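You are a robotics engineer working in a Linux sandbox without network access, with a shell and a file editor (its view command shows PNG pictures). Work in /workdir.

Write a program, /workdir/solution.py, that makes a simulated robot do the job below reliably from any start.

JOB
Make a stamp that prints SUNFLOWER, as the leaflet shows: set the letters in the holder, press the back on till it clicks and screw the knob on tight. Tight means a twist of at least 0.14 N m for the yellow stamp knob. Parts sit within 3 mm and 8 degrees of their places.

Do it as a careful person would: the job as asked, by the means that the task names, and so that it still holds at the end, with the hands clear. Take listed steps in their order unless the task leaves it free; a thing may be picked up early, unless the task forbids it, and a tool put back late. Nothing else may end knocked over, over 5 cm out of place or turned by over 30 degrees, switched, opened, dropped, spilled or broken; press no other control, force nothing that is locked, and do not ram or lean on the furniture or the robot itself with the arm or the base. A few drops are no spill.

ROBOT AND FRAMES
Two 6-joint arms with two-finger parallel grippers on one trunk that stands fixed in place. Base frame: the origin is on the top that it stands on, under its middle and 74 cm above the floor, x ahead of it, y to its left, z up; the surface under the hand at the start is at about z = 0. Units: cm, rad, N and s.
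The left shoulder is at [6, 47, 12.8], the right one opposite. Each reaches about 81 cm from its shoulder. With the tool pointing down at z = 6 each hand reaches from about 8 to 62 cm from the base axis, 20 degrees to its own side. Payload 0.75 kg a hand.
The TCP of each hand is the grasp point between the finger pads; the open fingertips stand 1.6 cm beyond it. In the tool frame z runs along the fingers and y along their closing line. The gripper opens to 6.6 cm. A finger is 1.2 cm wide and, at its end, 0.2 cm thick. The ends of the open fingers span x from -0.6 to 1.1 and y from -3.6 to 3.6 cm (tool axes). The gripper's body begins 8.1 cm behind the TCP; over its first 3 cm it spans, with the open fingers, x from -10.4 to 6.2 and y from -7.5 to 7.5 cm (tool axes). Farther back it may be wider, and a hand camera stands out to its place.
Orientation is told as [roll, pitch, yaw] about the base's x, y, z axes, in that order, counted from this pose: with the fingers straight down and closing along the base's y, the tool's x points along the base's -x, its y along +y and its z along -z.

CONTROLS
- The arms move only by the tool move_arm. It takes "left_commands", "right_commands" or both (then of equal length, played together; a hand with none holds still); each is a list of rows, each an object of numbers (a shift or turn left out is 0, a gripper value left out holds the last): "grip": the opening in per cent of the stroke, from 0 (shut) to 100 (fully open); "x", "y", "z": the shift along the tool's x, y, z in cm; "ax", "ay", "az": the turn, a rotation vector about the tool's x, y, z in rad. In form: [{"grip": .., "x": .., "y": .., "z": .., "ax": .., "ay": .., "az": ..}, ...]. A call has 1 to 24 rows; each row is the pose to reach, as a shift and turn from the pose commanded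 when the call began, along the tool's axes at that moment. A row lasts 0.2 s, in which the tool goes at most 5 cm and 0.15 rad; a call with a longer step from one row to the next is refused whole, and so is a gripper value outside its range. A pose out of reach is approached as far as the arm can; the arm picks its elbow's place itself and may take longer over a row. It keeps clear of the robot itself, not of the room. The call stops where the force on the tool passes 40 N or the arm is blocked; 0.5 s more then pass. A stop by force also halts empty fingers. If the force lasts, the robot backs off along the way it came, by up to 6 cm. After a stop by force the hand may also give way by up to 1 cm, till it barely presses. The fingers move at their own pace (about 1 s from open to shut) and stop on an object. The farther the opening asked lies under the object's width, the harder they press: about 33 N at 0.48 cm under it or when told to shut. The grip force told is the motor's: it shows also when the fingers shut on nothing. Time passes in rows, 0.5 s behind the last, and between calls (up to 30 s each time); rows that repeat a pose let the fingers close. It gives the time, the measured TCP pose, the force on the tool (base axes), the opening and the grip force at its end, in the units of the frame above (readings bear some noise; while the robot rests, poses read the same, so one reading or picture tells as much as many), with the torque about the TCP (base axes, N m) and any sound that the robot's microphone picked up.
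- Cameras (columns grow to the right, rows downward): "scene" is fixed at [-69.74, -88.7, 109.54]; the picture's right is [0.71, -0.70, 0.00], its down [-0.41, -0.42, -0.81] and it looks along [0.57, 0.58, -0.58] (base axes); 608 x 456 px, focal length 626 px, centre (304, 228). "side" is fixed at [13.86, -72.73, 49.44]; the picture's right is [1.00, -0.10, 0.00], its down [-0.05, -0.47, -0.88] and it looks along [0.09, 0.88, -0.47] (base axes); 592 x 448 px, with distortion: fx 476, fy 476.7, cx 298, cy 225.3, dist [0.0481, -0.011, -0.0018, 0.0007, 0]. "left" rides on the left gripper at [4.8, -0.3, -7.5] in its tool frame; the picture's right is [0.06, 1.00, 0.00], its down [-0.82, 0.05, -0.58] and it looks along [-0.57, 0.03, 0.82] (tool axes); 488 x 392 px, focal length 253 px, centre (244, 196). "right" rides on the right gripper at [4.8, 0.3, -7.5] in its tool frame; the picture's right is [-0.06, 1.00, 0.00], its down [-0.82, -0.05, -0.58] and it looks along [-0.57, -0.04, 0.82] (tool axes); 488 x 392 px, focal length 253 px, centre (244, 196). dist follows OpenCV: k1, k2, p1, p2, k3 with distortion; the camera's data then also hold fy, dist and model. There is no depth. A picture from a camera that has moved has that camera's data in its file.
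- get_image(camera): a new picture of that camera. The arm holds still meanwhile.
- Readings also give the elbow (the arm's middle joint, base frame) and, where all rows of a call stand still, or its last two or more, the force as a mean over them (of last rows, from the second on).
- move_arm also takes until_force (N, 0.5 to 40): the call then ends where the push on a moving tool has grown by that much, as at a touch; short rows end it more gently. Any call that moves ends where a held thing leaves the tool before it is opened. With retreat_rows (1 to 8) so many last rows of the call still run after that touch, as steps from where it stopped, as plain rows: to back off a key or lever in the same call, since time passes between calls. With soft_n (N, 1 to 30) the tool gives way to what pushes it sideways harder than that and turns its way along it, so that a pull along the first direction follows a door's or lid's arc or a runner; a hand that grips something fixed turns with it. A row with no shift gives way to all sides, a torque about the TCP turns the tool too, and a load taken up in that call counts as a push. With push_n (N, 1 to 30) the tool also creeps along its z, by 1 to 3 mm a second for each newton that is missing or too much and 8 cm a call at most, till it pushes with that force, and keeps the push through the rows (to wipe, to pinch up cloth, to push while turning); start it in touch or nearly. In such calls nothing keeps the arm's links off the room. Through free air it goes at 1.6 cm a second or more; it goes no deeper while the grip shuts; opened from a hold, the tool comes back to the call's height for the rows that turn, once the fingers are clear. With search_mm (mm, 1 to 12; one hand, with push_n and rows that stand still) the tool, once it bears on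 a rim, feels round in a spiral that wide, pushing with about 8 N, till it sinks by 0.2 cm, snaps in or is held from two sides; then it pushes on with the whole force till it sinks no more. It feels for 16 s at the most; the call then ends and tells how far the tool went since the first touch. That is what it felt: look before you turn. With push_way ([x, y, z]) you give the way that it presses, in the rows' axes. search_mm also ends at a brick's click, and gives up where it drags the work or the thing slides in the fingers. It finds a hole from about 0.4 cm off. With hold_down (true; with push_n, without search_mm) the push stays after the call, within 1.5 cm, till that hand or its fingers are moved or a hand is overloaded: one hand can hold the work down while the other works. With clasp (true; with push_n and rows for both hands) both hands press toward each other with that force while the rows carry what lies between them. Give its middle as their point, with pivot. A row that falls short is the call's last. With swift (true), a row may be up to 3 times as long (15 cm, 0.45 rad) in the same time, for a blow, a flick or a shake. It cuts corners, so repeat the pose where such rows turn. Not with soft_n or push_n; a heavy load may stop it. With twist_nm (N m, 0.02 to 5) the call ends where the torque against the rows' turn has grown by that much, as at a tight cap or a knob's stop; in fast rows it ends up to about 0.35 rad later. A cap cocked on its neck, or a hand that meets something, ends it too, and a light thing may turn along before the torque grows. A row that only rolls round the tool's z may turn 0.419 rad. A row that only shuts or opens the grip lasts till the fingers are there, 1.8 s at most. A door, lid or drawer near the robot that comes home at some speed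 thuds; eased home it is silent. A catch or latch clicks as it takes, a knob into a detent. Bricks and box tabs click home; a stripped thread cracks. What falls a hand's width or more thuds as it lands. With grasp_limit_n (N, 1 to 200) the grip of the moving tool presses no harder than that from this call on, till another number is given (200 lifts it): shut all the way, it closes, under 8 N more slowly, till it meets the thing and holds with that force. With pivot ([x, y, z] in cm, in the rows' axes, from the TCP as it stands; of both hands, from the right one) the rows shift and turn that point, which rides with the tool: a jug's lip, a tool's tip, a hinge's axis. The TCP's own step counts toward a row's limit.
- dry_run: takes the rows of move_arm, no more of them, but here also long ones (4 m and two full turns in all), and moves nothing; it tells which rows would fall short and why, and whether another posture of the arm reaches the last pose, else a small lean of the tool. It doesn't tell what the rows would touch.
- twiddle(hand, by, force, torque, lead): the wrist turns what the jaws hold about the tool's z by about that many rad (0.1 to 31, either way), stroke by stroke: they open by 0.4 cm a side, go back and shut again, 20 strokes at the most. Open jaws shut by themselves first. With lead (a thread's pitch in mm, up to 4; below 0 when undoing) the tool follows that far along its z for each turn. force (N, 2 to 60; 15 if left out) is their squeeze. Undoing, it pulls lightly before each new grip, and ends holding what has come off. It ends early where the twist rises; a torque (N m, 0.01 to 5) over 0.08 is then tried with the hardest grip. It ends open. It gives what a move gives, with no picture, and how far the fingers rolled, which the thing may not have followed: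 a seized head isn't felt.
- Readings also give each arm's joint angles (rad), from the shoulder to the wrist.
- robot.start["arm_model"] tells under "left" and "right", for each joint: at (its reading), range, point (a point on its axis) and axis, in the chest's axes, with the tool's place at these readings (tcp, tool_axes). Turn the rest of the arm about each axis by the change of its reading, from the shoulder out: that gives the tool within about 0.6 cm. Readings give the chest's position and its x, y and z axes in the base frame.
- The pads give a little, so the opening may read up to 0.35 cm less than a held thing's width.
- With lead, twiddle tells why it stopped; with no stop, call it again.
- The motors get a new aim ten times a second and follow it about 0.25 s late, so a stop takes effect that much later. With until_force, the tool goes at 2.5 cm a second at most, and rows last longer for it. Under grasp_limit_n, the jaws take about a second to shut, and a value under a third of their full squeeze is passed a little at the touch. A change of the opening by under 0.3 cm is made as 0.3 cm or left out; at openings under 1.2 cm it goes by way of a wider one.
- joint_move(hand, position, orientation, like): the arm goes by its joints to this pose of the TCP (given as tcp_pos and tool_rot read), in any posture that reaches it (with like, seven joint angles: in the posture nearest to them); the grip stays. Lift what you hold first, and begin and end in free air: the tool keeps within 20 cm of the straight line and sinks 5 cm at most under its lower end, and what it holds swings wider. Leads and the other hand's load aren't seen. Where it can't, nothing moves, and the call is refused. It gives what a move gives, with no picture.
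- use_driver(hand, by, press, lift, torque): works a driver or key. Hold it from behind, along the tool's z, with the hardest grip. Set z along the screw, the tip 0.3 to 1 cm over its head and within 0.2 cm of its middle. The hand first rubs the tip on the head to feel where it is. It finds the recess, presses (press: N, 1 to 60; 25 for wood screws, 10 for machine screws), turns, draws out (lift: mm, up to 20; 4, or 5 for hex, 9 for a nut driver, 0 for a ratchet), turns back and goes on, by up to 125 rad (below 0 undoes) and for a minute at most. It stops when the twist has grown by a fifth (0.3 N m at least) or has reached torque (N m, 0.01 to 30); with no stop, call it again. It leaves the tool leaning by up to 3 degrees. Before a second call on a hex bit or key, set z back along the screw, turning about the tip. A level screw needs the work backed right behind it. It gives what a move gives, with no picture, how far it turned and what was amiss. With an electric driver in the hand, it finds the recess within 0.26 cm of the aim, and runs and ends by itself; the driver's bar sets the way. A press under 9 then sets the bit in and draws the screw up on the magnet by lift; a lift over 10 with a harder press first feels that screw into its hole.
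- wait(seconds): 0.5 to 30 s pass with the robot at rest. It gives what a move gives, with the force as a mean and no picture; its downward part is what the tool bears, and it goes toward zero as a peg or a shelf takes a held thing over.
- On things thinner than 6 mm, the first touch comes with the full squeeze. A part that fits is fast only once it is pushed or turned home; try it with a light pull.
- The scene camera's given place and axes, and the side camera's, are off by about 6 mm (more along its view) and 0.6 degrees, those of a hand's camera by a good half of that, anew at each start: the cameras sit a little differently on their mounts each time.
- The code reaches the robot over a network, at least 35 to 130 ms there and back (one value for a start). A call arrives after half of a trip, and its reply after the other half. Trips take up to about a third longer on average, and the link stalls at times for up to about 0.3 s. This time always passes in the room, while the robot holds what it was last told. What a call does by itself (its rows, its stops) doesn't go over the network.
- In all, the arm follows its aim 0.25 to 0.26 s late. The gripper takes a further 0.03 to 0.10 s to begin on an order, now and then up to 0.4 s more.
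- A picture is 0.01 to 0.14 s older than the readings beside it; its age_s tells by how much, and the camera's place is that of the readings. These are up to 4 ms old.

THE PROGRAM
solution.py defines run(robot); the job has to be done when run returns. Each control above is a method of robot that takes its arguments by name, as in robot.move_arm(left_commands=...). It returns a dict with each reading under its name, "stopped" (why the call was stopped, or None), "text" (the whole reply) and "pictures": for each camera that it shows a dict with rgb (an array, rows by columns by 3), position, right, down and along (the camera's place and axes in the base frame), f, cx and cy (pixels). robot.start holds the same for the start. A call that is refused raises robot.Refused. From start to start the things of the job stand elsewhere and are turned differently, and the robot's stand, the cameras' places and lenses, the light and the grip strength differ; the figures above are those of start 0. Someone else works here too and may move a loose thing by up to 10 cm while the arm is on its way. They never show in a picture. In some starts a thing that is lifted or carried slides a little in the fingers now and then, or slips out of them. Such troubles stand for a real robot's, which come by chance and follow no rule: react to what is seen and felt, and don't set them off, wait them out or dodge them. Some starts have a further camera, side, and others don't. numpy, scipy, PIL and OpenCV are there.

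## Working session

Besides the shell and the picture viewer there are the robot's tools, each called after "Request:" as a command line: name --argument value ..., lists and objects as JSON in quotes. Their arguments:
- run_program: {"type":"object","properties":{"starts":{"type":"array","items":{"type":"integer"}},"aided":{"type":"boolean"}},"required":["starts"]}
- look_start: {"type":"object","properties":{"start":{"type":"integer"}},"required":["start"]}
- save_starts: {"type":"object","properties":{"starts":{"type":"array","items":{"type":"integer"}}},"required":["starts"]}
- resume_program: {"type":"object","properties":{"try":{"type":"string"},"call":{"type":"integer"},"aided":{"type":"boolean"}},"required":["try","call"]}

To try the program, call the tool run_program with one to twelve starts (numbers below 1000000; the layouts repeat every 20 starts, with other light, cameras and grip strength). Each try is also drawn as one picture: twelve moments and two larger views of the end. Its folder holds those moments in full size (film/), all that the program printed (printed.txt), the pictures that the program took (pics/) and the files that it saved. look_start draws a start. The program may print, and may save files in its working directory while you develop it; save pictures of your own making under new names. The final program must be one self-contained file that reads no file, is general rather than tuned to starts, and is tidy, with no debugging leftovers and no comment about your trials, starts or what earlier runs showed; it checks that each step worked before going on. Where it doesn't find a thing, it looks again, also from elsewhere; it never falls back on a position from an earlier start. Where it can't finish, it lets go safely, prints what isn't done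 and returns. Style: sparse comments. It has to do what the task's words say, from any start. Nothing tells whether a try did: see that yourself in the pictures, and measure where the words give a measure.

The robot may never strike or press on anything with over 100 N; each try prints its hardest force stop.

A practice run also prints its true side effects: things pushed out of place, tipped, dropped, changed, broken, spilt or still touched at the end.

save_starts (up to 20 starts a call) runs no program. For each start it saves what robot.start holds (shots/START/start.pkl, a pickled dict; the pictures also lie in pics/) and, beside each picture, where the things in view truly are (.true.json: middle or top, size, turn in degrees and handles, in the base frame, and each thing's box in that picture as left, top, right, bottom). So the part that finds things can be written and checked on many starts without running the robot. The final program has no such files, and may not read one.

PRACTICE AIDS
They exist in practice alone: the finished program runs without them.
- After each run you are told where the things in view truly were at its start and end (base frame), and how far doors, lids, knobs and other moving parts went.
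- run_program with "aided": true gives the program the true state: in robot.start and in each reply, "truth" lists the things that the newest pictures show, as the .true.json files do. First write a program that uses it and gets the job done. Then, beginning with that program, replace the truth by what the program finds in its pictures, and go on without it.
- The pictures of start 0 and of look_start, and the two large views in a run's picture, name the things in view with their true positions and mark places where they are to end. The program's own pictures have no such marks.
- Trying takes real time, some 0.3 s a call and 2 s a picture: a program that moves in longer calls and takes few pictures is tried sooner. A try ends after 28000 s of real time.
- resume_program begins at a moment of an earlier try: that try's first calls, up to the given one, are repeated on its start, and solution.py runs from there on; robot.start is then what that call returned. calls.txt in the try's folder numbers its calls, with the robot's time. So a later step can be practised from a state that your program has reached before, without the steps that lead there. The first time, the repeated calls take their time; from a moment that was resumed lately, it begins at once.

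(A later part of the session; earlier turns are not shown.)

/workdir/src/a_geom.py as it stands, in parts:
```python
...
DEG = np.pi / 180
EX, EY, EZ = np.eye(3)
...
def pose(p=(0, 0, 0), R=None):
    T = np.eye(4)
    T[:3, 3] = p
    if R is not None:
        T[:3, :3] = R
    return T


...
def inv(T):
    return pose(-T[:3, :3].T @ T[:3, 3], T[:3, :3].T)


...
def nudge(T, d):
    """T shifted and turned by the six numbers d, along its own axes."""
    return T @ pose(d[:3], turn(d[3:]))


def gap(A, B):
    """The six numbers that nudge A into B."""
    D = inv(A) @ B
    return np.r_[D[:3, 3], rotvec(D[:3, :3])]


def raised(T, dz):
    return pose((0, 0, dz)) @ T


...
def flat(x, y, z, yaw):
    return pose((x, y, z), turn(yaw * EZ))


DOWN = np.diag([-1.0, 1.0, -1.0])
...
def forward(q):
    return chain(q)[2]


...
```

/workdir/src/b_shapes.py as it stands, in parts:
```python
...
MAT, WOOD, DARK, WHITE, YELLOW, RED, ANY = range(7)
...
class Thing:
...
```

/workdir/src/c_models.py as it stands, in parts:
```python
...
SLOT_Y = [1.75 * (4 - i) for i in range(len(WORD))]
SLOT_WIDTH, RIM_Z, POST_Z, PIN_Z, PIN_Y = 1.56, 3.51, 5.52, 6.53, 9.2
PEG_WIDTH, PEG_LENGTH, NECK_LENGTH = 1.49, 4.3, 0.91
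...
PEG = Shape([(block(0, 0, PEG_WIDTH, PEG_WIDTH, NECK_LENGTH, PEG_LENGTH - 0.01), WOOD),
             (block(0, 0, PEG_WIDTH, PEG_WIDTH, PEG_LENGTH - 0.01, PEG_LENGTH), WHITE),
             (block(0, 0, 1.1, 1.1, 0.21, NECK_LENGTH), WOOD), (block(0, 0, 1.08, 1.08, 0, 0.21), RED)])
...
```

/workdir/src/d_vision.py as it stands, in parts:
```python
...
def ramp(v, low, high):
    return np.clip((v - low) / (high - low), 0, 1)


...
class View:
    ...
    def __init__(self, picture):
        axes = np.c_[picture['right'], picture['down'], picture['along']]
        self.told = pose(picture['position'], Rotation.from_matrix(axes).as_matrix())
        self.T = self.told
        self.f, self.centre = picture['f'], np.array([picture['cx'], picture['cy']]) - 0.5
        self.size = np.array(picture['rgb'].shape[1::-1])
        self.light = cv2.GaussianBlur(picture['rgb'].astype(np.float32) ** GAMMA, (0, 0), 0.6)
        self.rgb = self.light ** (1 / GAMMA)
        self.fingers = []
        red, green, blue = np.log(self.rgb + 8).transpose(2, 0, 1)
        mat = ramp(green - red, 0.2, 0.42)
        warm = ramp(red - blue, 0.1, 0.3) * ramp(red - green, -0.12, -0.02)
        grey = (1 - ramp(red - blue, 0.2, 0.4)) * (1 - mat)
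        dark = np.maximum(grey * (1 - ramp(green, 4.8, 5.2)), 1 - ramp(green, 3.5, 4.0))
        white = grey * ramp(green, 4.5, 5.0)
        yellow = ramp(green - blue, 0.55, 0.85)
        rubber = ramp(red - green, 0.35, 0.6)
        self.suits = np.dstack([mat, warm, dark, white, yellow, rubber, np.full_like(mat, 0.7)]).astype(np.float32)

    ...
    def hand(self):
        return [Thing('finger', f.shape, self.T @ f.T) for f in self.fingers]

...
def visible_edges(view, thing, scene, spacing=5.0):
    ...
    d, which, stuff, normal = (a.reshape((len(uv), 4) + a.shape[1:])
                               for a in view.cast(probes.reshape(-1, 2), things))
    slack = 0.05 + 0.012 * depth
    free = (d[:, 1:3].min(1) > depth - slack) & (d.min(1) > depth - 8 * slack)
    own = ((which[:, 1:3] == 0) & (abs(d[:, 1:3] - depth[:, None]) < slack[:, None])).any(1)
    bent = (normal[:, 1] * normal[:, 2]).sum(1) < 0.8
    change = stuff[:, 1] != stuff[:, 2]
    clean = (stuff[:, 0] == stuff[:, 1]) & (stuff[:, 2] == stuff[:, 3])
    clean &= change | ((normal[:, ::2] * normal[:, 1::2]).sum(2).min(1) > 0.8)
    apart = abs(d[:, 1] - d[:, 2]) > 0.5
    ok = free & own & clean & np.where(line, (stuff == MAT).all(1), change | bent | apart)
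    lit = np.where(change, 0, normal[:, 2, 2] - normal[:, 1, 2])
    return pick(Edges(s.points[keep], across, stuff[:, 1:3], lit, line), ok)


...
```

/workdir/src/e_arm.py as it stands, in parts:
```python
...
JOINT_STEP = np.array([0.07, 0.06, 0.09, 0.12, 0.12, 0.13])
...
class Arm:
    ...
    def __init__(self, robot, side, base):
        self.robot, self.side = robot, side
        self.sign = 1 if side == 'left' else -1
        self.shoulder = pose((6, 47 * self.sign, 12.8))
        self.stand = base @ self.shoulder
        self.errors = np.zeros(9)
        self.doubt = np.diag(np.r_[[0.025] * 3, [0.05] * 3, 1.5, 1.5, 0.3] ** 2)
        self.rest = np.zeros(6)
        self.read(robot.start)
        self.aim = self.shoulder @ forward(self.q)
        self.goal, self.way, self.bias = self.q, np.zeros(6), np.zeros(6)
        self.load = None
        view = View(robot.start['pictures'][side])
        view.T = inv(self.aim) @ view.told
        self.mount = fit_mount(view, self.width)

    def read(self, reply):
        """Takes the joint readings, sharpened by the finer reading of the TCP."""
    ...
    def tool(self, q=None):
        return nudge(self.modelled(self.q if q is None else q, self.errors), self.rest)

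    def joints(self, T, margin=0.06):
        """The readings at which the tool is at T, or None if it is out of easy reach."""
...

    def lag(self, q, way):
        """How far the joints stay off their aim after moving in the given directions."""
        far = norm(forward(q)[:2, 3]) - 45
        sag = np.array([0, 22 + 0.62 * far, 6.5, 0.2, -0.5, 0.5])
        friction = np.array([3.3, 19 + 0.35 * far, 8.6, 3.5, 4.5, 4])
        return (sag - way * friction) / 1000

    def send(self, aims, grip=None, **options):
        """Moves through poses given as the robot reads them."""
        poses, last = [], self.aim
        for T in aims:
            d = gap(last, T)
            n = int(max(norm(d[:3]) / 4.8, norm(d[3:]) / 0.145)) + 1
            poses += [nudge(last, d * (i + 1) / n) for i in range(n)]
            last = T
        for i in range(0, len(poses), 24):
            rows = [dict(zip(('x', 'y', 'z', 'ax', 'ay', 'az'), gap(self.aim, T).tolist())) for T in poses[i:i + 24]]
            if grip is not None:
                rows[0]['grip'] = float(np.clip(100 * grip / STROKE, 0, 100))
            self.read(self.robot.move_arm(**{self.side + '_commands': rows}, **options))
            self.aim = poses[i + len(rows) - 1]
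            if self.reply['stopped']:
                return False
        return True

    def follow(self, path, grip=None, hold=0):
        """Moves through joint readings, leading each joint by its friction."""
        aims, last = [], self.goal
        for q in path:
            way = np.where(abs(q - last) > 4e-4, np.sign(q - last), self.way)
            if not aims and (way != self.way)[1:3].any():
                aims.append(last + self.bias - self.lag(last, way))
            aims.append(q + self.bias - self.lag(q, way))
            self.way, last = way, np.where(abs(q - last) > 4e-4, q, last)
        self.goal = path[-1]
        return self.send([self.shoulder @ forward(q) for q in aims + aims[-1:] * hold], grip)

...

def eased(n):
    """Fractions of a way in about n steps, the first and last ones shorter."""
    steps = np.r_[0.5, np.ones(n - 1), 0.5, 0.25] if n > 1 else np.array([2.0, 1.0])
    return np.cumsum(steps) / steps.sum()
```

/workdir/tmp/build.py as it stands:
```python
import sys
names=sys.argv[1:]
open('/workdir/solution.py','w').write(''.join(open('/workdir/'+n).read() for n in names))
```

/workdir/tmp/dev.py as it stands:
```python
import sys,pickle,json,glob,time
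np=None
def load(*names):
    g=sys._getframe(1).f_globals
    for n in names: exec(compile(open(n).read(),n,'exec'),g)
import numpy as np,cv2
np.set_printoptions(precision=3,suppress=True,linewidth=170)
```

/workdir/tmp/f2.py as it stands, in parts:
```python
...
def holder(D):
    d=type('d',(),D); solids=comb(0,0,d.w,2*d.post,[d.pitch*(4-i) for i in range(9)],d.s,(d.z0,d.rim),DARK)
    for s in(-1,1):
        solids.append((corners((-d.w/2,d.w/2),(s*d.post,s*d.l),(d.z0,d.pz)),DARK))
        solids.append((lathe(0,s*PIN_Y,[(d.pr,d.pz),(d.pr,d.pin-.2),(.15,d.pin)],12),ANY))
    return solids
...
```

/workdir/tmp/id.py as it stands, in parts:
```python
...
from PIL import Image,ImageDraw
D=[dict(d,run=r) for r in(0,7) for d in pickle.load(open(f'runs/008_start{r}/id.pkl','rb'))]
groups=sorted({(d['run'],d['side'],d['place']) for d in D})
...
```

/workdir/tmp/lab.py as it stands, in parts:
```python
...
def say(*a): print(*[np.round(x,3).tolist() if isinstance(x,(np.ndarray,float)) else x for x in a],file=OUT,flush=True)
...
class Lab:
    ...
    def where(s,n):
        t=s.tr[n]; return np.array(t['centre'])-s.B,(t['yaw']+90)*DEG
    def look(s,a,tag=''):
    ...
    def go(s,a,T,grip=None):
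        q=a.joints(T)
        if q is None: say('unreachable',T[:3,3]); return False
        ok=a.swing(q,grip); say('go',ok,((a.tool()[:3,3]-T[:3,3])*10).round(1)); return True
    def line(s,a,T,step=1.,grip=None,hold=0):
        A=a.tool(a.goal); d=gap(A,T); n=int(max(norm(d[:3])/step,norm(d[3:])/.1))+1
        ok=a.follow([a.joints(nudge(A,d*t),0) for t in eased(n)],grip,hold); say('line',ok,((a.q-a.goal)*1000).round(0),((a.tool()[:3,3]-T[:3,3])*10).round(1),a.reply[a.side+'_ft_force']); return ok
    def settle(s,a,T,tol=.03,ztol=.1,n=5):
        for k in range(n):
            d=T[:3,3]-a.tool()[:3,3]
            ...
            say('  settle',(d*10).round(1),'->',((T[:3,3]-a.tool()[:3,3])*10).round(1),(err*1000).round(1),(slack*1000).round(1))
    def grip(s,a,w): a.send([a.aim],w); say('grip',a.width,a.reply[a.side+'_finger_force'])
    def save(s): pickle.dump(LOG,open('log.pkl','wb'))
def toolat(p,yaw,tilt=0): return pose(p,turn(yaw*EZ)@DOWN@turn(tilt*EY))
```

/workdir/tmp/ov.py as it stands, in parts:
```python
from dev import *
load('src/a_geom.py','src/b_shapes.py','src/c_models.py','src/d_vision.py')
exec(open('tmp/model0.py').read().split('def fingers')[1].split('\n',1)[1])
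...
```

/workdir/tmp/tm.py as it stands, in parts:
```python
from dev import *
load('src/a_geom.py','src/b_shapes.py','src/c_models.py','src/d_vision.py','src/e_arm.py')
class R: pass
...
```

View /workdir/tmp/a.png

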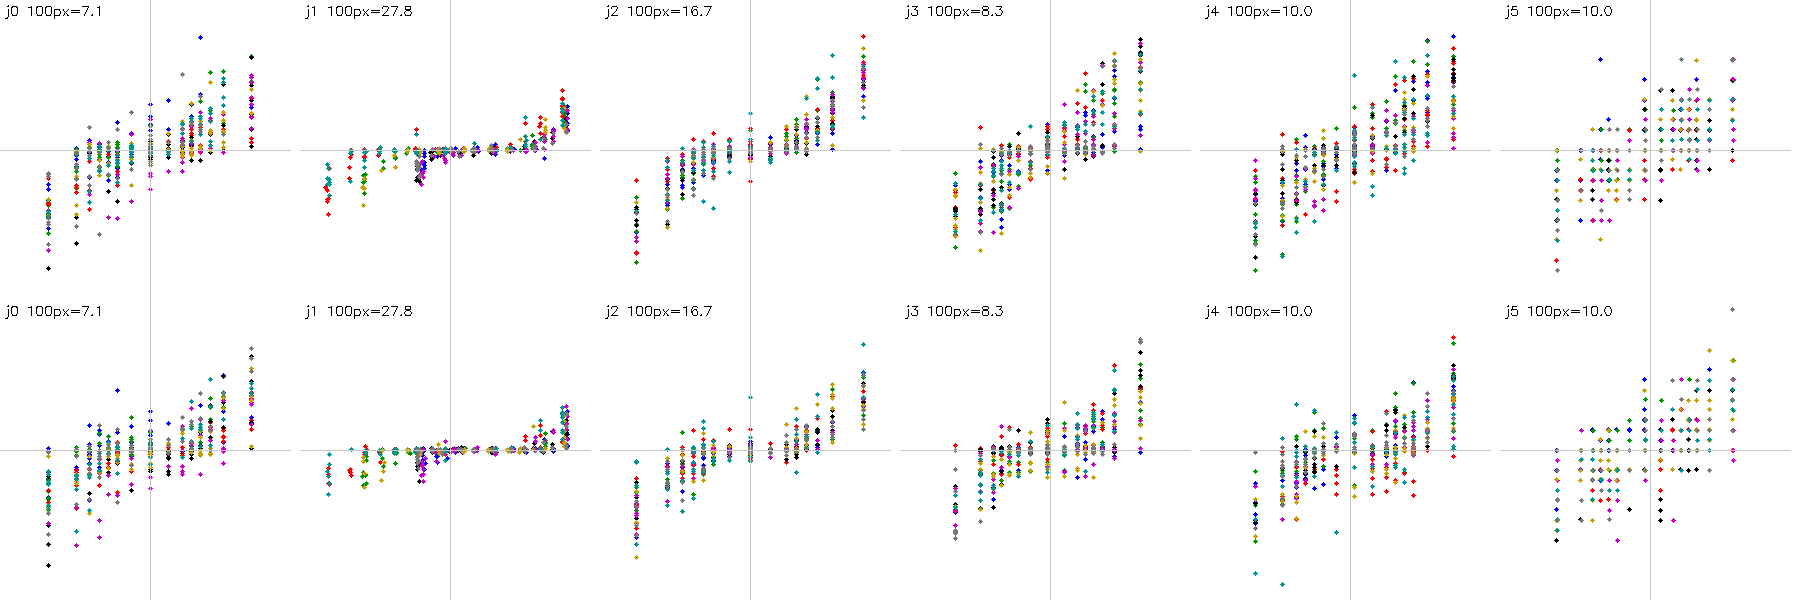

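```bash
cd /workdir; cat > tmp/id2.py <<'EOF'
from dev import *
load('src/a_geom.py')
from scipy.optimize import least_squares
D=[dict(d,run=r) for r in(0,7) for d in pickle.load(open(f'runs/008_start{r}/id.pkl','rb'))]
groups=sorted({(d['run'],d['side'],d['place']) for d in D})
for g in groups:
    G=[d for d in D if (d['run'],d['side'],d['place'])==g and d['k']>0]; s=-1 if g[1]=='left' else 1; S=pose((6,-47*s,12.8))
    Q=np.array([np.array(d['j'])[[0,1,3,4,5,6]]*[s,1,1,s,1,s] for d in G])
    miss=np.array([gap(S@forward(q),pose(d['p'],Rotation.from_euler('xyz',d['rot']).as_matrix()@DOWN)) for q,d in zip(Q,G)])*[10,10,10,1e3,1e3,1e3]
    print(g[:2],Q[0],'miss mean',miss.mean(0).round(2),'sd',miss.std(0).round(2))
    X=np.array([d['us'][0]-d['q0'] for d in G])*1000; Y=np.array([d['q']-d['q0'] for d in G])*1000; R=[]; o=''
    for j in range(6):
        f=lambda p:np.maximum(X[:,j]-p[0],0)*p[3]+np.minimum(X[:,j]-p[1],0)*p[3]+p[2]*np.clip(X[:,j]-(p[0]+p[1])/2,(p[1]-p[0])/2,(p[0]-p[1])/2)-Y[:,j]
        r=least_squares(f,[[3,-3,0,1],[-3,-45,0,1],[2,-15,0,1]][j if j<3 else 0],loss='soft_l1'); R.append(r.fun); o+=' | %.1f %.1f %.2f %.1f sd %.1f'%(*r.x,r.fun.std())
    R=np.array(R).T; print(o)
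    print('   autocorr',[round(np.corrcoef(R[1:,j],R[:-1,j])[0,1],2) for j in range(6)].__repr__().replace('np.float64',''),'trend',np.polyfit(np.arange(len(R)),R,1)[0]*100)
    if g==groups[0]: print(np.corrcoef(np.c_[R,Y].T)[:6].round(1))
EOF
python tmp/id2.py
```

```text
(0, 'left') [-0.913 -0.265  2.152  0.002  1.255 -2.374] miss mean [-0.05 -0.02 -0.03 -0.23 -0.88 -0.84] sd [0.19 0.23 0.27 1.07 1.05 0.98]
 | -2.3 -2.8 -0.43 0.5 sd 1.3 | 9.2 -30.5 0.05 14.7 sd 1.8 | 4.7 -15.3 0.15 1.2 sd 1.6 | 3.3 -1.5 0.10 0.7 sd 1.6 | 3.6 -4.3 0.27 0.9 sd 1.7 | -3.1 -6.1 0.11 0.7 sd 2.1
   autocorr [(0.15), (0.12), (0.13), (-0.02), (-0.15), (-0.17)] trend [ 0.974  0.584  0.583 -0.516  0.082  0.868]
[[ 1.   0.   0.1 -0.5 -0.   0.6 -0.7  0.   0.1  0.2  0.1 -0.5]
 [ 0.   1.  -0.2 -0.   0.2 -0.  -0.  -0.7 -0.  -0.  -0.1 -0.1]
 [ 0.1 -0.2  1.  -0.2 -0.4  0.1 -0.   0.1 -0.3  0.3  0.3 -0.1]
 [-0.5 -0.  -0.2  1.   0.1 -0.4  0.3  0.1 -0.1 -0.7 -0.   0.4]
 [-0.   0.2 -0.4  0.1  1.   0.   0.1  0.   0.3 -0.2 -0.6 -0.1]
 [ 0.6 -0.   0.1 -0.4  0.   1.  -0.5 -0.   0.1  0.1 -0.  -0.8]]
(0, 'left') [-0.962  0.161  1.609  0.005  1.361 -0.106] miss mean [-0.08  0.02 -0.12  0.04 -0.79 -0.93] sd [0.22 0.28 0.31 0.81 1.14 0.97]
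 | 1.7 -4.4 0.09 1.0 sd 0.9 | 0.8 -39.9 0.04 1.0 sd 1.6 | 2.2 -15.8 0.13 1.0 sd 2.4 | 1.1 -0.7 -0.26 0.7 sd 1.6 | 3.2 -3.5 0.17 1.0 sd 2.5 | -0.4 -8.2 0.16 0.8 sd 1.7
   autocorr [(-0.09), (0.13), (0.15), (-0.01), (0.05), (-0.23)] trend [-0.571 -0.341 -0.589  0.062  1.107 -0.91 ]
(0, 'right') [1.122 0.471 1.164 0.007 1.508 2.215] miss mean [-0.09  0.04 -0.05  0.28 -0.72  1.02] sd [0.34 0.27 0.33 0.95 1.05 0.98]
 | 3.5 -2.1 0.21 0.5 sd 0.8 | -3.8 -46.2 0.02 0.9 sd 2.4 | 1.0 -16.7 0.08 1.0 sd 2.3 | 2.1 -4.4 0.23 0.9 sd 1.6 | 6.3 -3.5 0.15 1.3 sd 2.7 | 7.2 -2.1 0.35 0.6 sd 1.7
   autocorr [(-0.16), (0.06), (0.22), (-0.12), (0.17), (-0.03)] trend [ 0.144  1.142 -2.381 -0.519  2.101  0.937]
(0, 'right') [ 0.761 -0.23   2.124 -0.007  1.251  2.053] miss mean [-0.1  -0.06 -0.07  0.19 -0.82  0.7 ] sd [0.22 0.25 0.29 1.38 0.95 1.05]
 | 3.7 -0.9 0.15 0.8 sd 1.5 | 3.9 -27.8 0.03 1.2 sd 1.4 | 2.1 -14.4 0.07 1.0 sd 1.6 | 2.7 -3.6 -0.04 1.4 sd 1.6 | 3.7 -4.0 0.26 0.9 sd 1.6 | 5.7 -3.4 0.05 1.3 sd 2.3
   autocorr [(0.06), (-0.0), (0.03), (-0.08), (0.05), (-0.05)] trend [ 0.311 -0.399  0.982 -0.027 -0.791  0.125]
(7, 'left') [-0.923 -0.264  2.157 -0.002  1.255 -0.948] miss mean [-0.09 -0.02 -0.12  0.1  -0.74 -0.95] sd [0.21 0.25 0.26 1.01 0.88 1.05]
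 | 4.7 -1.6 0.29 0.8 sd 1.5 | -11.7 -13.8 -1.65 0.3 sd 2.0 | 0.8 -14.9 0.03 0.9 sd 1.8 | 4.4 -2.2 0.27 0.8 sd 1.8 | 8.8 -3.6 0.48 0.2 sd 1.6 | 1.8 1.1 -0.97 0.5 sd 2.6
   autocorr [(0.19), (-0.0), (0.09), (0.08), (0.18), (-0.15)] trend [ 0.86  -0.361  1.231  0.208 -0.509  0.529]
(7, 'left') [-0.967  0.171  1.602  0.002  1.368 -2.361] miss mean [-0.08  0.02 -0.14  0.2  -0.91 -0.95] sd [0.25 0.28 0.31 1.01 1.07 1.18]
 | 4.2 -3.7 0.16 0.9 sd 1.1 | -1.7 -34.6 0.01 0.7 sd 2.0 | 0.7 -14.1 0.08 0.8 sd 2.4 | 2.9 -2.6 0.21 0.8 sd 1.9 | 5.4 -2.2 0.03 0.9 sd 1.9 | 1.5 -2.1 0.62 0.4 sd 2.5
   autocorr [(0.1), (0.07), (0.07), (-0.05), (-0.04), (0.07)] trend [ 0.124  0.403 -0.906  0.16   0.308  0.874]
(7, 'right') [ 1.131  0.457  1.171 -0.003  1.504  1.457] miss mean [-0.02  0.03 -0.15 -0.1  -0.83  0.63] sd [0.3  0.21 0.32 1.23 0.83 1.02]
 | 1.3 -2.6 0.17 0.7 sd 1.1 | 0.6 -50.3 0.03 1.1 sd 2.2 | -0.4 -15.3 0.06 0.9 sd 3.4 | 1.7 -3.3 0.30 0.9 sd 1.4 | 5.0 -3.1 -0.02 1.1 sd 3.0 | 6.0 -5.7 0.32 1.2 sd 1.7
   autocorr [(0.16), (0.11), (0.31), (-0.07), (0.05), (0.06)] trend [-0.78  -0.164 -3.675  0.098  2.844 -0.78 ]
(7, 'right') [ 0.75  -0.227  2.112 -0.007  1.264  1.548] miss mean [-0.02  0.01 -0.09 -0.12 -0.66  0.86] sd [0.19 0.24 0.24 1.16 0.77 0.96]
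 | 2.0 -4.6 0.19 1.0 sd 1.5 | 4.5 -29.1 0.02 1.1 sd 1.4 | 1.3 -13.5 0.09 0.8 sd 2.0 | 4.4 -5.5 0.02 2.6 sd 1.6 | 10.4 -9.4 0.27 63015.1 sd 1.7 | 5.2 -6.8 0.27 1.4 sd 2.7
   autocorr [(0.07), (-0.2), (0.05), (0.21), (0.26), (-0.09)] trend [ 0.579  0.014 -0.24  -0.272  1.476  1.039]
```

```bash
cd /workdir; cat > tmp/id3.py <<'EOF'
from dev import *
load('src/a_geom.py')
D=[dict(d,run=r) for r in(0,7) for d in pickle.load(open(f'runs/008_start{r}/id.pkl','rb')) if d['k']>0]
r=np.array([norm(forward(d['q0'])[:2,3]) for d in D]); far=r-45
mid=np.c_[0*r,22+.62*far,6.5+0*r,.2+0*r,-.5+0*r,.5+0*r]; half=np.c_[3.3+0*r,19+.35*far,8.6+0*r,3.5+0*r,4.5+0*r,4+0*r]
X=(np.array([d['us'][0]-d['q0'] for d in D])*1000+mid)/half; Y=np.array([d['q']-d['q0'] for d in D])*1000
X0=(np.array([d['u0']-d['q0'] for d in D])*1000+mid)/half
n=np.array([d['n'] for d in D]); rl=np.array([d['relax'] for d in D])
for j in range(6):
    print('joint',j)
    for m,name in((rl==0,'plain'),(rl==1,'relax'),((rl==0)&(n==1),'n=1'),((rl==0)&(n==3),'n=3')):
        o=''
        for k in(0,.4,.7,.9,1.1,1.3,1.6,2.2):
            s=m&(abs(abs(X[:,j])-k)<.05); y=(Y[:,j]*np.where(X[:,j]<-.01,-1,1))[s]
            if len(y): o+='  %.1f: %5.2f±%.2f'%(k,y.mean(),y.std())
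        print('  %-6s'%name,o)
    s=abs(X[:,j])<.45; A=np.c_[X[:,j],X0[:,j],X-X0][s]; c=np.linalg.lstsq(A,Y[s,j],rcond=None)[0]; print('   small: gain now, before, jumps',c.round(2),(Y[s,j]-A@c).std().round(2))
EOF
python tmp/id3.py
```

```text
joint 0
  plain    0.0:  0.07±1.16  0.4:  0.20±0.97  0.7:  0.69±1.22  0.9:  0.85±1.15  1.1:  1.13±1.62  1.3:  1.24±1.50  1.6:  2.08±1.72  2.2:  3.77±1.74
  relax    0.0: -0.08±1.00  0.4:  0.06±0.95  0.7:  0.25±1.39  0.9:  0.59±1.00  1.1:  0.91±1.51  1.3:  1.27±1.39  1.6:  2.03±1.70  2.2:  3.24±1.90
  n=1      0.0:  0.42±0.87  0.4:  0.41±1.27  0.7:  0.54±0.88  0.9:  1.00±1.03  1.1:  1.30±1.85  1.3:  1.30±1.55  1.6:  1.85±1.87  2.2:  3.24±1.63
  n=3      0.0:  0.00±1.22  0.4:  0.21±0.80  0.7:  0.77±1.24  0.9:  1.01±1.34  1.1:  0.89±1.07  1.3:  0.80±1.31  1.6:  2.26±1.92  2.2:  4.33±1.81
   small: gain now, before, jumps [ 0.21 -0.07  0.28 -0.14 -0.03  0.11 -0.07 -0.15] 0.96
joint 1
  plain    0.0: -0.09±0.50  0.4: -0.00±0.93  0.7:  0.26±0.50  0.9:  0.42±0.70  1.1:  1.63±1.93  1.3:  3.37±2.61  1.6:  7.98±3.36
  relax    0.0: -0.16±0.52  0.4:  0.08±0.38  0.7:  0.12±0.40  0.9:  0.41±0.84  1.1:  0.84±1.54  1.3:  2.45±2.56  1.6:  5.15±3.41
  n=1      0.0: -0.03±0.47  0.4: -0.22±1.31  0.7:  0.05±0.32  0.9:  0.34±0.77  1.1:  1.14±2.16  1.3:  3.17±2.52  1.6:  7.59±3.61
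  n=3      0.0: -0.16±0.45  0.4:  0.11±0.93  0.7:  0.36±0.57  0.9:  0.40±0.71  1.1:  1.69±1.31  1.3:  3.34±2.41  1.6:  8.33±3.21
   small: gain now, before, jumps [ 0.11  0.23  0.03 -0.12  0.03  0.03 -0.    0.02] 0.6
joint 2
  plain    0.0: -0.06±1.40  0.4:  0.07±1.07  0.7:  0.90±1.70  0.9:  1.32±1.69  1.1:  2.85±2.55  1.3:  4.18±2.51  1.6:  6.67±3.10  2.2: 12.28±3.20
  relax    0.0:  0.09±1.49  0.4:  0.08±0.82  0.7:  0.35±1.08  0.9:  0.99±2.15  1.1:  1.87±1.96  1.3:  3.07±2.79  1.6:  4.94±2.51  2.2:  9.46±3.40
  n=1      0.0: -0.19±0.88  0.4: -0.11±0.89  0.7:  0.94±2.11  0.9:  0.73±1.23  1.1:  2.94±2.72  1.3:  3.77±1.39  1.6:  6.62±2.82  2.2: 11.75±4.05
  n=3      0.0: -0.20±1.85  0.4:  0.05±1.17  0.7:  0.51±1.18  0.9:  1.71±2.02  1.1:  3.24±2.66  1.3:  3.65±2.54  1.6:  6.78±2.22  2.2: 12.52±3.12
   small: gain now, before, jumps [ 0.27  0.34 -0.04  0.18 -0.07  0.02  0.    0.05] 1.22
joint 3
  plain    0.0:  0.15±0.78  0.4:  0.52±1.11  0.7:  0.85±1.25  0.9:  1.28±1.74  1.1:  2.04±2.05  1.3:  2.72±2.18  1.6:  3.46±2.60  2.2:  5.21±2.20
  relax    0.0:  0.25±0.98  0.4:  0.08±1.04  0.7:  0.54±1.12  0.9:  0.40±1.14  1.1:  0.96±1.40  1.3:  1.23±1.40  1.6:  2.36±1.99  2.2:  4.59±2.45
  n=1      0.0: -0.09±0.80  0.4:  0.34±1.04  0.7:  1.22±1.50  0.9:  1.42±1.69  1.1:  2.28±1.84  1.3:  1.62±1.81  1.6:  3.62±2.62  2.2:  5.66±1.83
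  n=3      0.0:  0.01±0.72  0.4:  0.67±1.01  0.7:  0.72±1.35  0.9:  1.48±2.09  1.1:  2.07±2.20  1.3:  3.41±2.17  1.6:  3.43±2.59  2.2:  5.31±2.19
   small: gain now, before, jumps [ 0.51  0.24 -0.05  0.04  0.06  0.27  0.05  0.02] 1.0
joint 4
  plain    0.0:  0.08±1.62  0.4:  0.56±1.89  0.7:  1.06±1.76  0.9:  1.72±2.45  1.1:  2.31±2.25  1.3:  3.32±2.58  1.6:  4.39±3.00  2.2:  5.75±2.72
  relax    0.0:  0.02±1.68  0.4:  0.06±2.12  0.7:  0.05±1.62  0.9:  0.54±1.92  1.1:  1.12±1.59  1.3:  1.86±2.48  1.6:  2.88±2.34  2.2:  5.50±2.76
  n=1      0.0:  0.63±1.95  0.4:  1.23±1.73  0.7:  1.18±1.70  0.9:  0.77±1.45  1.1:  2.34±1.54  1.3:  2.42±2.59  1.6:  5.40±3.32  2.2:  4.82±2.37
  n=3      0.0: -0.30±1.50  0.4:  0.15±2.09  0.7:  0.83±1.65  0.9:  1.98±2.59  1.1:  2.98±2.24  1.3:  3.28±2.14  1.6:  4.57±3.01  2.2:  6.15±3.06
   small: gain now, before, jumps [ 0.52  0.19  0.03 -0.33 -0.09  0.01  0.33 -0.08] 1.76
joint 5
  plain    0.0:  0.38±2.16  0.4:  0.49±2.06  0.7:  0.86±1.78  0.9:  1.30±2.13  1.1:  1.39±2.67  1.3:  1.54±2.39  1.6:  1.76±2.13  2.2:  4.70±3.31
  relax    0.0:  0.59±2.35  0.4:  0.02±2.40  0.7:  0.98±2.50  0.9:  0.77±2.32  1.1:  1.40±1.95  1.3:  1.29±2.18  1.6:  2.21±2.75  2.2:  4.09±3.05
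  n=1      0.0:  0.44±1.83  0.4: -0.05±1.64  0.7:  0.90±1.87  0.9:  0.64±2.46  1.1:  1.37±2.68  1.3:  1.50±1.94  1.6:  1.38±2.20  2.2:  3.57±3.42
  n=3      0.0:  0.65±2.57  0.4:  1.09±2.41  0.7:  0.71±1.39  0.9:  1.09±1.77  1.1:  2.00±2.04  1.3:  1.27±2.30  1.6:  1.90±2.14  2.2:  6.00±3.27
   small: gain now, before, jumps [ 0.56  0.07 -0.04 -0.13 -0.07  0.23 -0.15  0.5 ] 2.21
```

```bash
cd /workdir; python - <<'EOF'
s=open('src/e_arm.py').read()
a=s.index("    def lag(self"); b=s.index("    def send(self")
s=s[:a]+'''    def lead(self, q, way):
        """The order that brings the joints to q against sag and friction, moving in the given directions."""
        far = norm(forward(q)[:2, 3]) - 45
        sag = np.array([0, 20 + 0.65 * far, 6.7, 0, -0.5, 0])
        friction = np.array([3.2, 20 + 0.33 * far, 7.5, 2.5, 3.3, 4])
        return q + (way * friction - sag) / 1000

'''+s[b:]
a=s.index("    def follow(self"); b=s.index("def eased")
s=s[:a]+'''    def follow(self, path, grip=None, hold=0, extra=0):
        """Moves through joint readings, leading each joint by its friction."""
        orders, last = [], self.q
        for q in path:
            way = np.clip((q - last) / 0.0015, -1, 1)
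            if not orders and len(path) > 1:
                orders.append(self.lead(last, way))
            orders.append(self.lead(q, way) + extra)
            last = np.where(abs(way) == 1, q, last)
        self.goal = path[-1]
        return self.send([self.shoulder @ forward(q) for q in orders + orders[-1:] * hold], grip)

    def jump(self, q):
        """Goes to q by an absolute order, after which the commanded pose is known exactly."""
        aim = self.shoulder @ forward(self.lead(q, np.sign(q - self.q)))
        self.read(self.robot.joint_move(hand=self.side, position=aim[:3, 3].tolist(),
                                        orientation=Rotation.from_matrix(aim[:3, :3] @ DOWN).as_euler('xyz').tolist()))
        self.aim, self.goal = aim, q

    def swing(self, q, grip=None):
        n = int(np.max(abs(q - self.q) / JOINT_STEP)) + 1
        return self.follow([self.q + (q - self.q) * t for t in eased(n)], grip)

    def line(self, T, step=1.5, grip=None, hold=0):
        start = self.tool()
        d = gap(start, T)
        n = int(max(norm(d[:3]) / step, norm(d[3:]) / 0.1)) + 1
        path = [self.joints(nudge(start, d * t), 0) for t in eased(n)]
        return all(q is not None for q in path) and self.follow(path, grip, hold)

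    def settle(self, T, across=0.06, upward=0.15, tries=4):
        q, extra = self.joints(T, 0), np.zeros(6)
        for _ in range(tries):
            miss = T[:3, 3] - self.tool()[:3, 3]
            if q is None or norm(miss[:2]) < across and abs(miss[2]) < upward:
                break
            wanted = q - self.q
            self.follow([q], extra=extra * (extra * wanted > 0))
            extra = np.clip(0.6 * (q - self.q), -0.005, 0.005) * (wanted * (q - self.q) > 0) * [0, 1, 1, 0, 0, 0]


'''+s[b:]
s=s.replace("self.goal, self.way, self.bias = self.q, np.zeros(6), np.zeros(6)","self.goal = self.q")
s=s.replace("""            if self.reply['stopped']:
                return False""","""            if 'commanded pose is now' in self.reply['text']:
                self.aim = self.shoulder @ forward(self.q)
            if self.reply['stopped']:
                return False""")
open('src/e_arm.py','w').write(s)
s=open('src/d_vision.py').read()
s=s.replace("white = grey * ramp(green, 4.5, 5.0)","white = grey * (0.4 + 0.6 * ramp(green, 4.3, 5.0))")
s=s.replace("""    clean &= change | (""","""    clean |= (stuff[:, :3] == (WOOD, WOOD, RED)).all(1) | (stuff[:, 1:] == (RED, WOOD, WOOD)).all(1)
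    clean &= change | (""")
s=s.replace("rubber = ramp(red - green, 0.35, 0.6)","rubber = np.maximum(ramp(red - green, 0.35, 0.6), 1 - ramp(green, 3.8, 4.4))")
open('src/d_vision.py','w').write(s)
s=open('tmp/lab.py').read()
a=s.index("    def line("); b=s.index("    def grip(")
s=s[:a]+'''    def line(s,a,T,step=1.,grip=None,hold=0):
        ok=a.line(T,step,grip,hold); say('line',ok,((a.tool()[:3,3]-T[:3,3])*10).round(1),a.reply[a.side+'_ft_force']); return ok
    def settle(s,a,T,*k):
        n=s.r.n; a.settle(T,*k); say('settle',s.r.n-n,((a.tool()[:3,3]-T[:3,3])*10).round(1))
'''+s[b:]
open('tmp/lab.py','w').write(s)
EOF
cat > tmp/x5.py <<'EOF'
def run(robot):
    L=Lab(robot)
    try: main(L)
    finally: L.save()
def main(L):
    l,r=L.arms['left'],L.arms['right']
    for a in(l,r): a.jump(a.joints(toolat((22-L.B[0],a.sign*36,24),0)))
    a=r; mode=int(L.tr['letter w peg']['centre'][1]<-20)
    for p,yaw in(((-14,20),0),((-10,8),-50),((-6,12),40)):
        L.go(a,toolat((p[0],p[1]*a.sign,20),yaw*DEG*a.sign)); L.look(a,'survey')
    p,yaw=L.where('letter w peg'); peg=Thing('w',PEG,flat(p[0],p[1],p[2]-2.2,yaw)); L.things=[peg]
    G=toolat((0,0,3.4),90*DEG,-15*DEG)@pose((-.25,0,-1.1))
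    L.go(a,raised(peg.T@G,6),2.8); L.line(a,raised(peg.T@G,2.5)); L.look(a,'pre'); L.line(a,peg.T@G,.7); L.settle(a,peg.T@G,.06,.15); L.look(a,'around')
    L.grip(a,0)
    SH=pose((0,0,NECK_LENGTH)); mm=lambda d:(d*[10,10,10,1000,1000,1000]).round(1)
    a.load=peg; a.grip=inv(a.tool())@peg.T; G=inv(a.grip); hand=lambda:mm(gap(inv(G)@SH,a.grip@SH))
    L.look(a,'gripped'); say('grip',hand())
    L.line(a,raised(a.tool(),7),1.5); L.look(a,'lifted'); say('grip',hand())
    def rel(t): d=mm(gap(slot@SH,a.tool()@a.grip@SH)); say('   rel',t,d,a.reply['right_ft_force']); return d
    for i,(k,off) in enumerate(((5,(0,0)),(6,(.06,0)),(7,(0,.06)),(6,(-.1,0)),(7,(0,-.1)),(6,(.1,.1)),(5,(-.1,.1)),(7,(0,0)),(8,(0,0)))):
        S=lambda:L.holder.T@pose((0,SLOT_Y[k],RIM_Z-NECK_LENGTH)); slot=S()
        at=lambda z,o=(0,0):raised(pose((o[0],o[1],0))@slot,z)@inv(a.grip)
        say('=== slot',k,off)
        if i==0: L.go(a,at(5))
        else: a.line(at(2.5))
        a.line(at(1.4),.7); L.look(a,'hover'); slot=S(); say('grip',hand())
        a.settle(at(1.3),.08,.2); a.line(at(.3,off),.3); L.settle(a,at(.3,off),.04,.12); d=rel('before')
        if mode==0:
            a.line(at(-.5,off),.2,hold=1); d=rel('down')
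            for rad in(.15,.25,.35,.45):
                if d[2]<-2: break
                a.follow([a.joints(at(-.5,rad*np.array([np.cos(t),np.sin(t)])+off),0) for t in np.arange(1,13)*np.pi/6]); d=rel('wiggle %.2f'%rad)
        else:
            a.line(at(.1,off),.2); rel('near')
            way=(a.aim[:3,:3].T@-EZ).tolist(); a.read(L.r.move_arm(right_commands=[{}]*3,push_n=4,search_mm=3,push_way=way)); rel('search'); say(a.reply['text'].split('chest axes')[1].split('\n',1)[1])
            a.aim=a.shoulder@forward(a.q)
        L.look(a,'in'); slot=S(); rel('seen'); say('grip',hand())
        if k==8: break
        a.line(at(2.5,off),.5)
        if mode: a.jump(a.joints(at(4)))
    L.line(a,at(-1.2),.3); rel('deep'); L.grip(a,2.6); a.load=None; L.line(a,raised(a.tool(),4)); peg.T=raised(slot,-1.4); L.look(a,'after'); say(gap(slot,peg.T))
EOF
python tmp/build.py src/a_geom.py src/b_shapes.py src/c_models.py src/d_vision.py src/e_arm.py tmp/lab.py tmp/x5.py
```

```text
(no output)
```

Request:
run_program --starts '[0,7]' --aided true

```text
start 0: the program ran to its end; ended at 161 s after 114 calls; force stops 0; side effects: none; picture: runs/009_start0/film.png
truly, at the start (base frame, cm): letter o peg middle [45.2, 13.8, 3.1], turned 159.0 degrees; letter f peg middle [33.3, 33.3, 3.1], turned -78.0 degrees; letter s peg middle [39.5, -11.0, 3.1], turned -136.0 degrees; letter w peg middle [31.9, -9.4, 3.1], turned 165.0 degrees; letter e peg middle [17.5, 8.4, 2.2], turned -113.0 degrees; letter r peg middle [29.5, 27.0, 3.1], turned 16.0 degrees; letter n peg middle [19.6, 19.5, 2.2], turned -80.0 degrees; letter l peg middle [25.0, -0.5, 3.1], turned -165.0 degrees; letter u peg middle [17.3, -19.6, 2.2], turned 101.0 degrees; stamp back middle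 [44.5, -2.8, 2.0], turned -91.0 degrees; yellow stamp knob middle [34.3, 6.8, 2.7], turned -151.0 degrees; letter y peg middle [33.5, -18.5, 3.3], turned -90.0 degrees; letter a peg middle [33.5, 24.5, 3.3], turned -90.0 degrees; letter holder middle [29.0, 3.0, 4.1], turned -90.0 degrees; letter d peg middle [26.5, 29.0, 3.3], turned -90.0 degrees; stamp board middle [36.5, 3.0, 1.4], turned -90.0 degrees
truly, at the end (base frame, cm): letter o peg middle [45.2, 13.8, 3.1], turned 159.0 degrees; letter f peg middle [33.3, 33.3, 3.1], turned -78.0 degrees; letter s peg middle [39.5, -11.0, 3.1], turned -136.0 degrees; letter w peg middle [29.0, -4.0, 3.4], turned -90.0 degrees; letter e peg middle [17.5, 8.4, 2.2], turned -113.0 degrees; letter r peg middle [29.5, 27.0, 3.1], turned 16.0 degrees; letter n peg middle [19.6, 19.5, 2.2], turned -80.0 degrees; letter l peg middle [25.0, -0.5, 3.1], turned -165.0 degrees; letter u peg middle [17.3, -19.6, 2.2], turned 101.0 degrees; stamp back middle [44.5, -2.8, 2.0], turned -91.0 degrees; yellow stamp knob middle [34.3, 6.8, 2.7], turned -151.0 degrees; letter holder middle [29.0, 3.0, 4.1], turned -90.0 degrees; stamp board middle [36.5, 3.0, 1.4], turned -90.0 degrees; letter y peg middle [33.5, -18.5, 3.3], turned -90.0 degrees; letter d peg middle [26.5, 29.0, 3.3], turned -90.0 degrees; letter a peg middle [33.5, 24.5, 3.3], turned -90.0 degrees

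start 7: the program crashed; ended at 132 s after 69 calls; force stops 0; side effects: letter w is still touched; picture: runs/009_start7/film.png
truly, at the start (base frame, cm): letter o peg middle [45.1, 0.1, 3.1], turned -47.0 degrees; letter f peg middle [36.3, 36.4, 3.1], turned -106.0 degrees; letter s peg middle [34.1, 14.6, 3.1], turned -143.0 degrees; letter w peg middle [36.1, -28.8, 3.1], turned 115.0 degrees; letter e peg middle [26.0, -9.6, 3.1], turned -23.0 degrees; letter r peg middle [18.6, 2.5, 2.2], turned 179.0 degrees; letter n peg middle [24.0, -3.5, 3.1], turned 135.0 degrees; letter l peg middle [22.7, 0.6, 3.1], turned -87.0 degrees; letter u peg middle [21.7, -14.4, 3.1], turned 59.0 degrees; stamp back middle [43.7, 18.0, 2.0], turned 117.0 degrees; yellow stamp knob middle [45.9, -6.6, 2.7], turned -14.0 degrees; letter y peg middle [33.5, -18.5, 3.3], turned -90.0 degrees; letter holder middle [29.0, 3.0, 4.1], turned -90.0 degrees; stamp board middle [36.5, 3.0, 1.4], turned -90.0 degrees; letter a peg middle [33.5, 24.5, 3.3], turned -90.0 degrees; letter d peg middle [26.5, 29.0, 3.3], turned -90.0 degrees
truly, at the end (base frame, cm): letter o peg middle [45.1, 0.1, 3.1], turned -47.0 degrees; letter f peg middle [36.3, 36.4, 3.1], turned -106.0 degrees; letter s peg middle [34.1, 14.6, 3.1], turned -143.0 degrees; letter w peg middle [29.0, 1.3, 3.4], turned -90.0 degrees; letter e peg middle [26.0, -9.6, 3.1], turned -23.0 degrees; letter r peg middle [18.6, 2.5, 2.2], turned 179.0 degrees; letter n peg middle [24.0, -3.5, 3.1], turned 135.0 degrees; letter l peg middle [22.7, 0.6, 3.1], turned -87.0 degrees; letter u peg middle [21.7, -14.4, 3.1], turned 59.0 degrees; stamp back middle [43.7, 18.0, 2.0], turned 117.0 degrees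; yellow stamp knob middle [45.9, -6.6, 2.7], turned -14.0 degrees; letter holder middle [29.0, 3.0, 4.1], turned -90.0 degrees; stamp board middle [36.5, 3.0, 1.4], turned -90.0 degrees; letter y peg middle [33.5, -18.5, 3.3], turned -90.0 degrees; letter d peg middle [26.5, 29.0, 3.3], turned -90.0 degrees; letter a peg middle [33.5, 24.5, 3.3], turned -90.0 degrees
Traceback (most recent call last):
  File "solution.py", line 716, in run
    try: main(L)
         ~~~~^^^
  File "solution.py", line 748, in main
    way=(a.aim[:3,:3].T@-EZ).tolist(); a.read(L.r.move_arm(right_commands=[{}]*3,push_n=4,search_mm=3,push_way=way)); rel('search'); say(a.reply['text'].split('chest axes')[1].split('\n',1)[1])
                                                                                                                                         ~~~~~~~~~~~~~~~~~~~~~~~~~~~~~~~~~~~~~~~~~~~~~~~~~~~~^^^
IndexError: list index out of range
```

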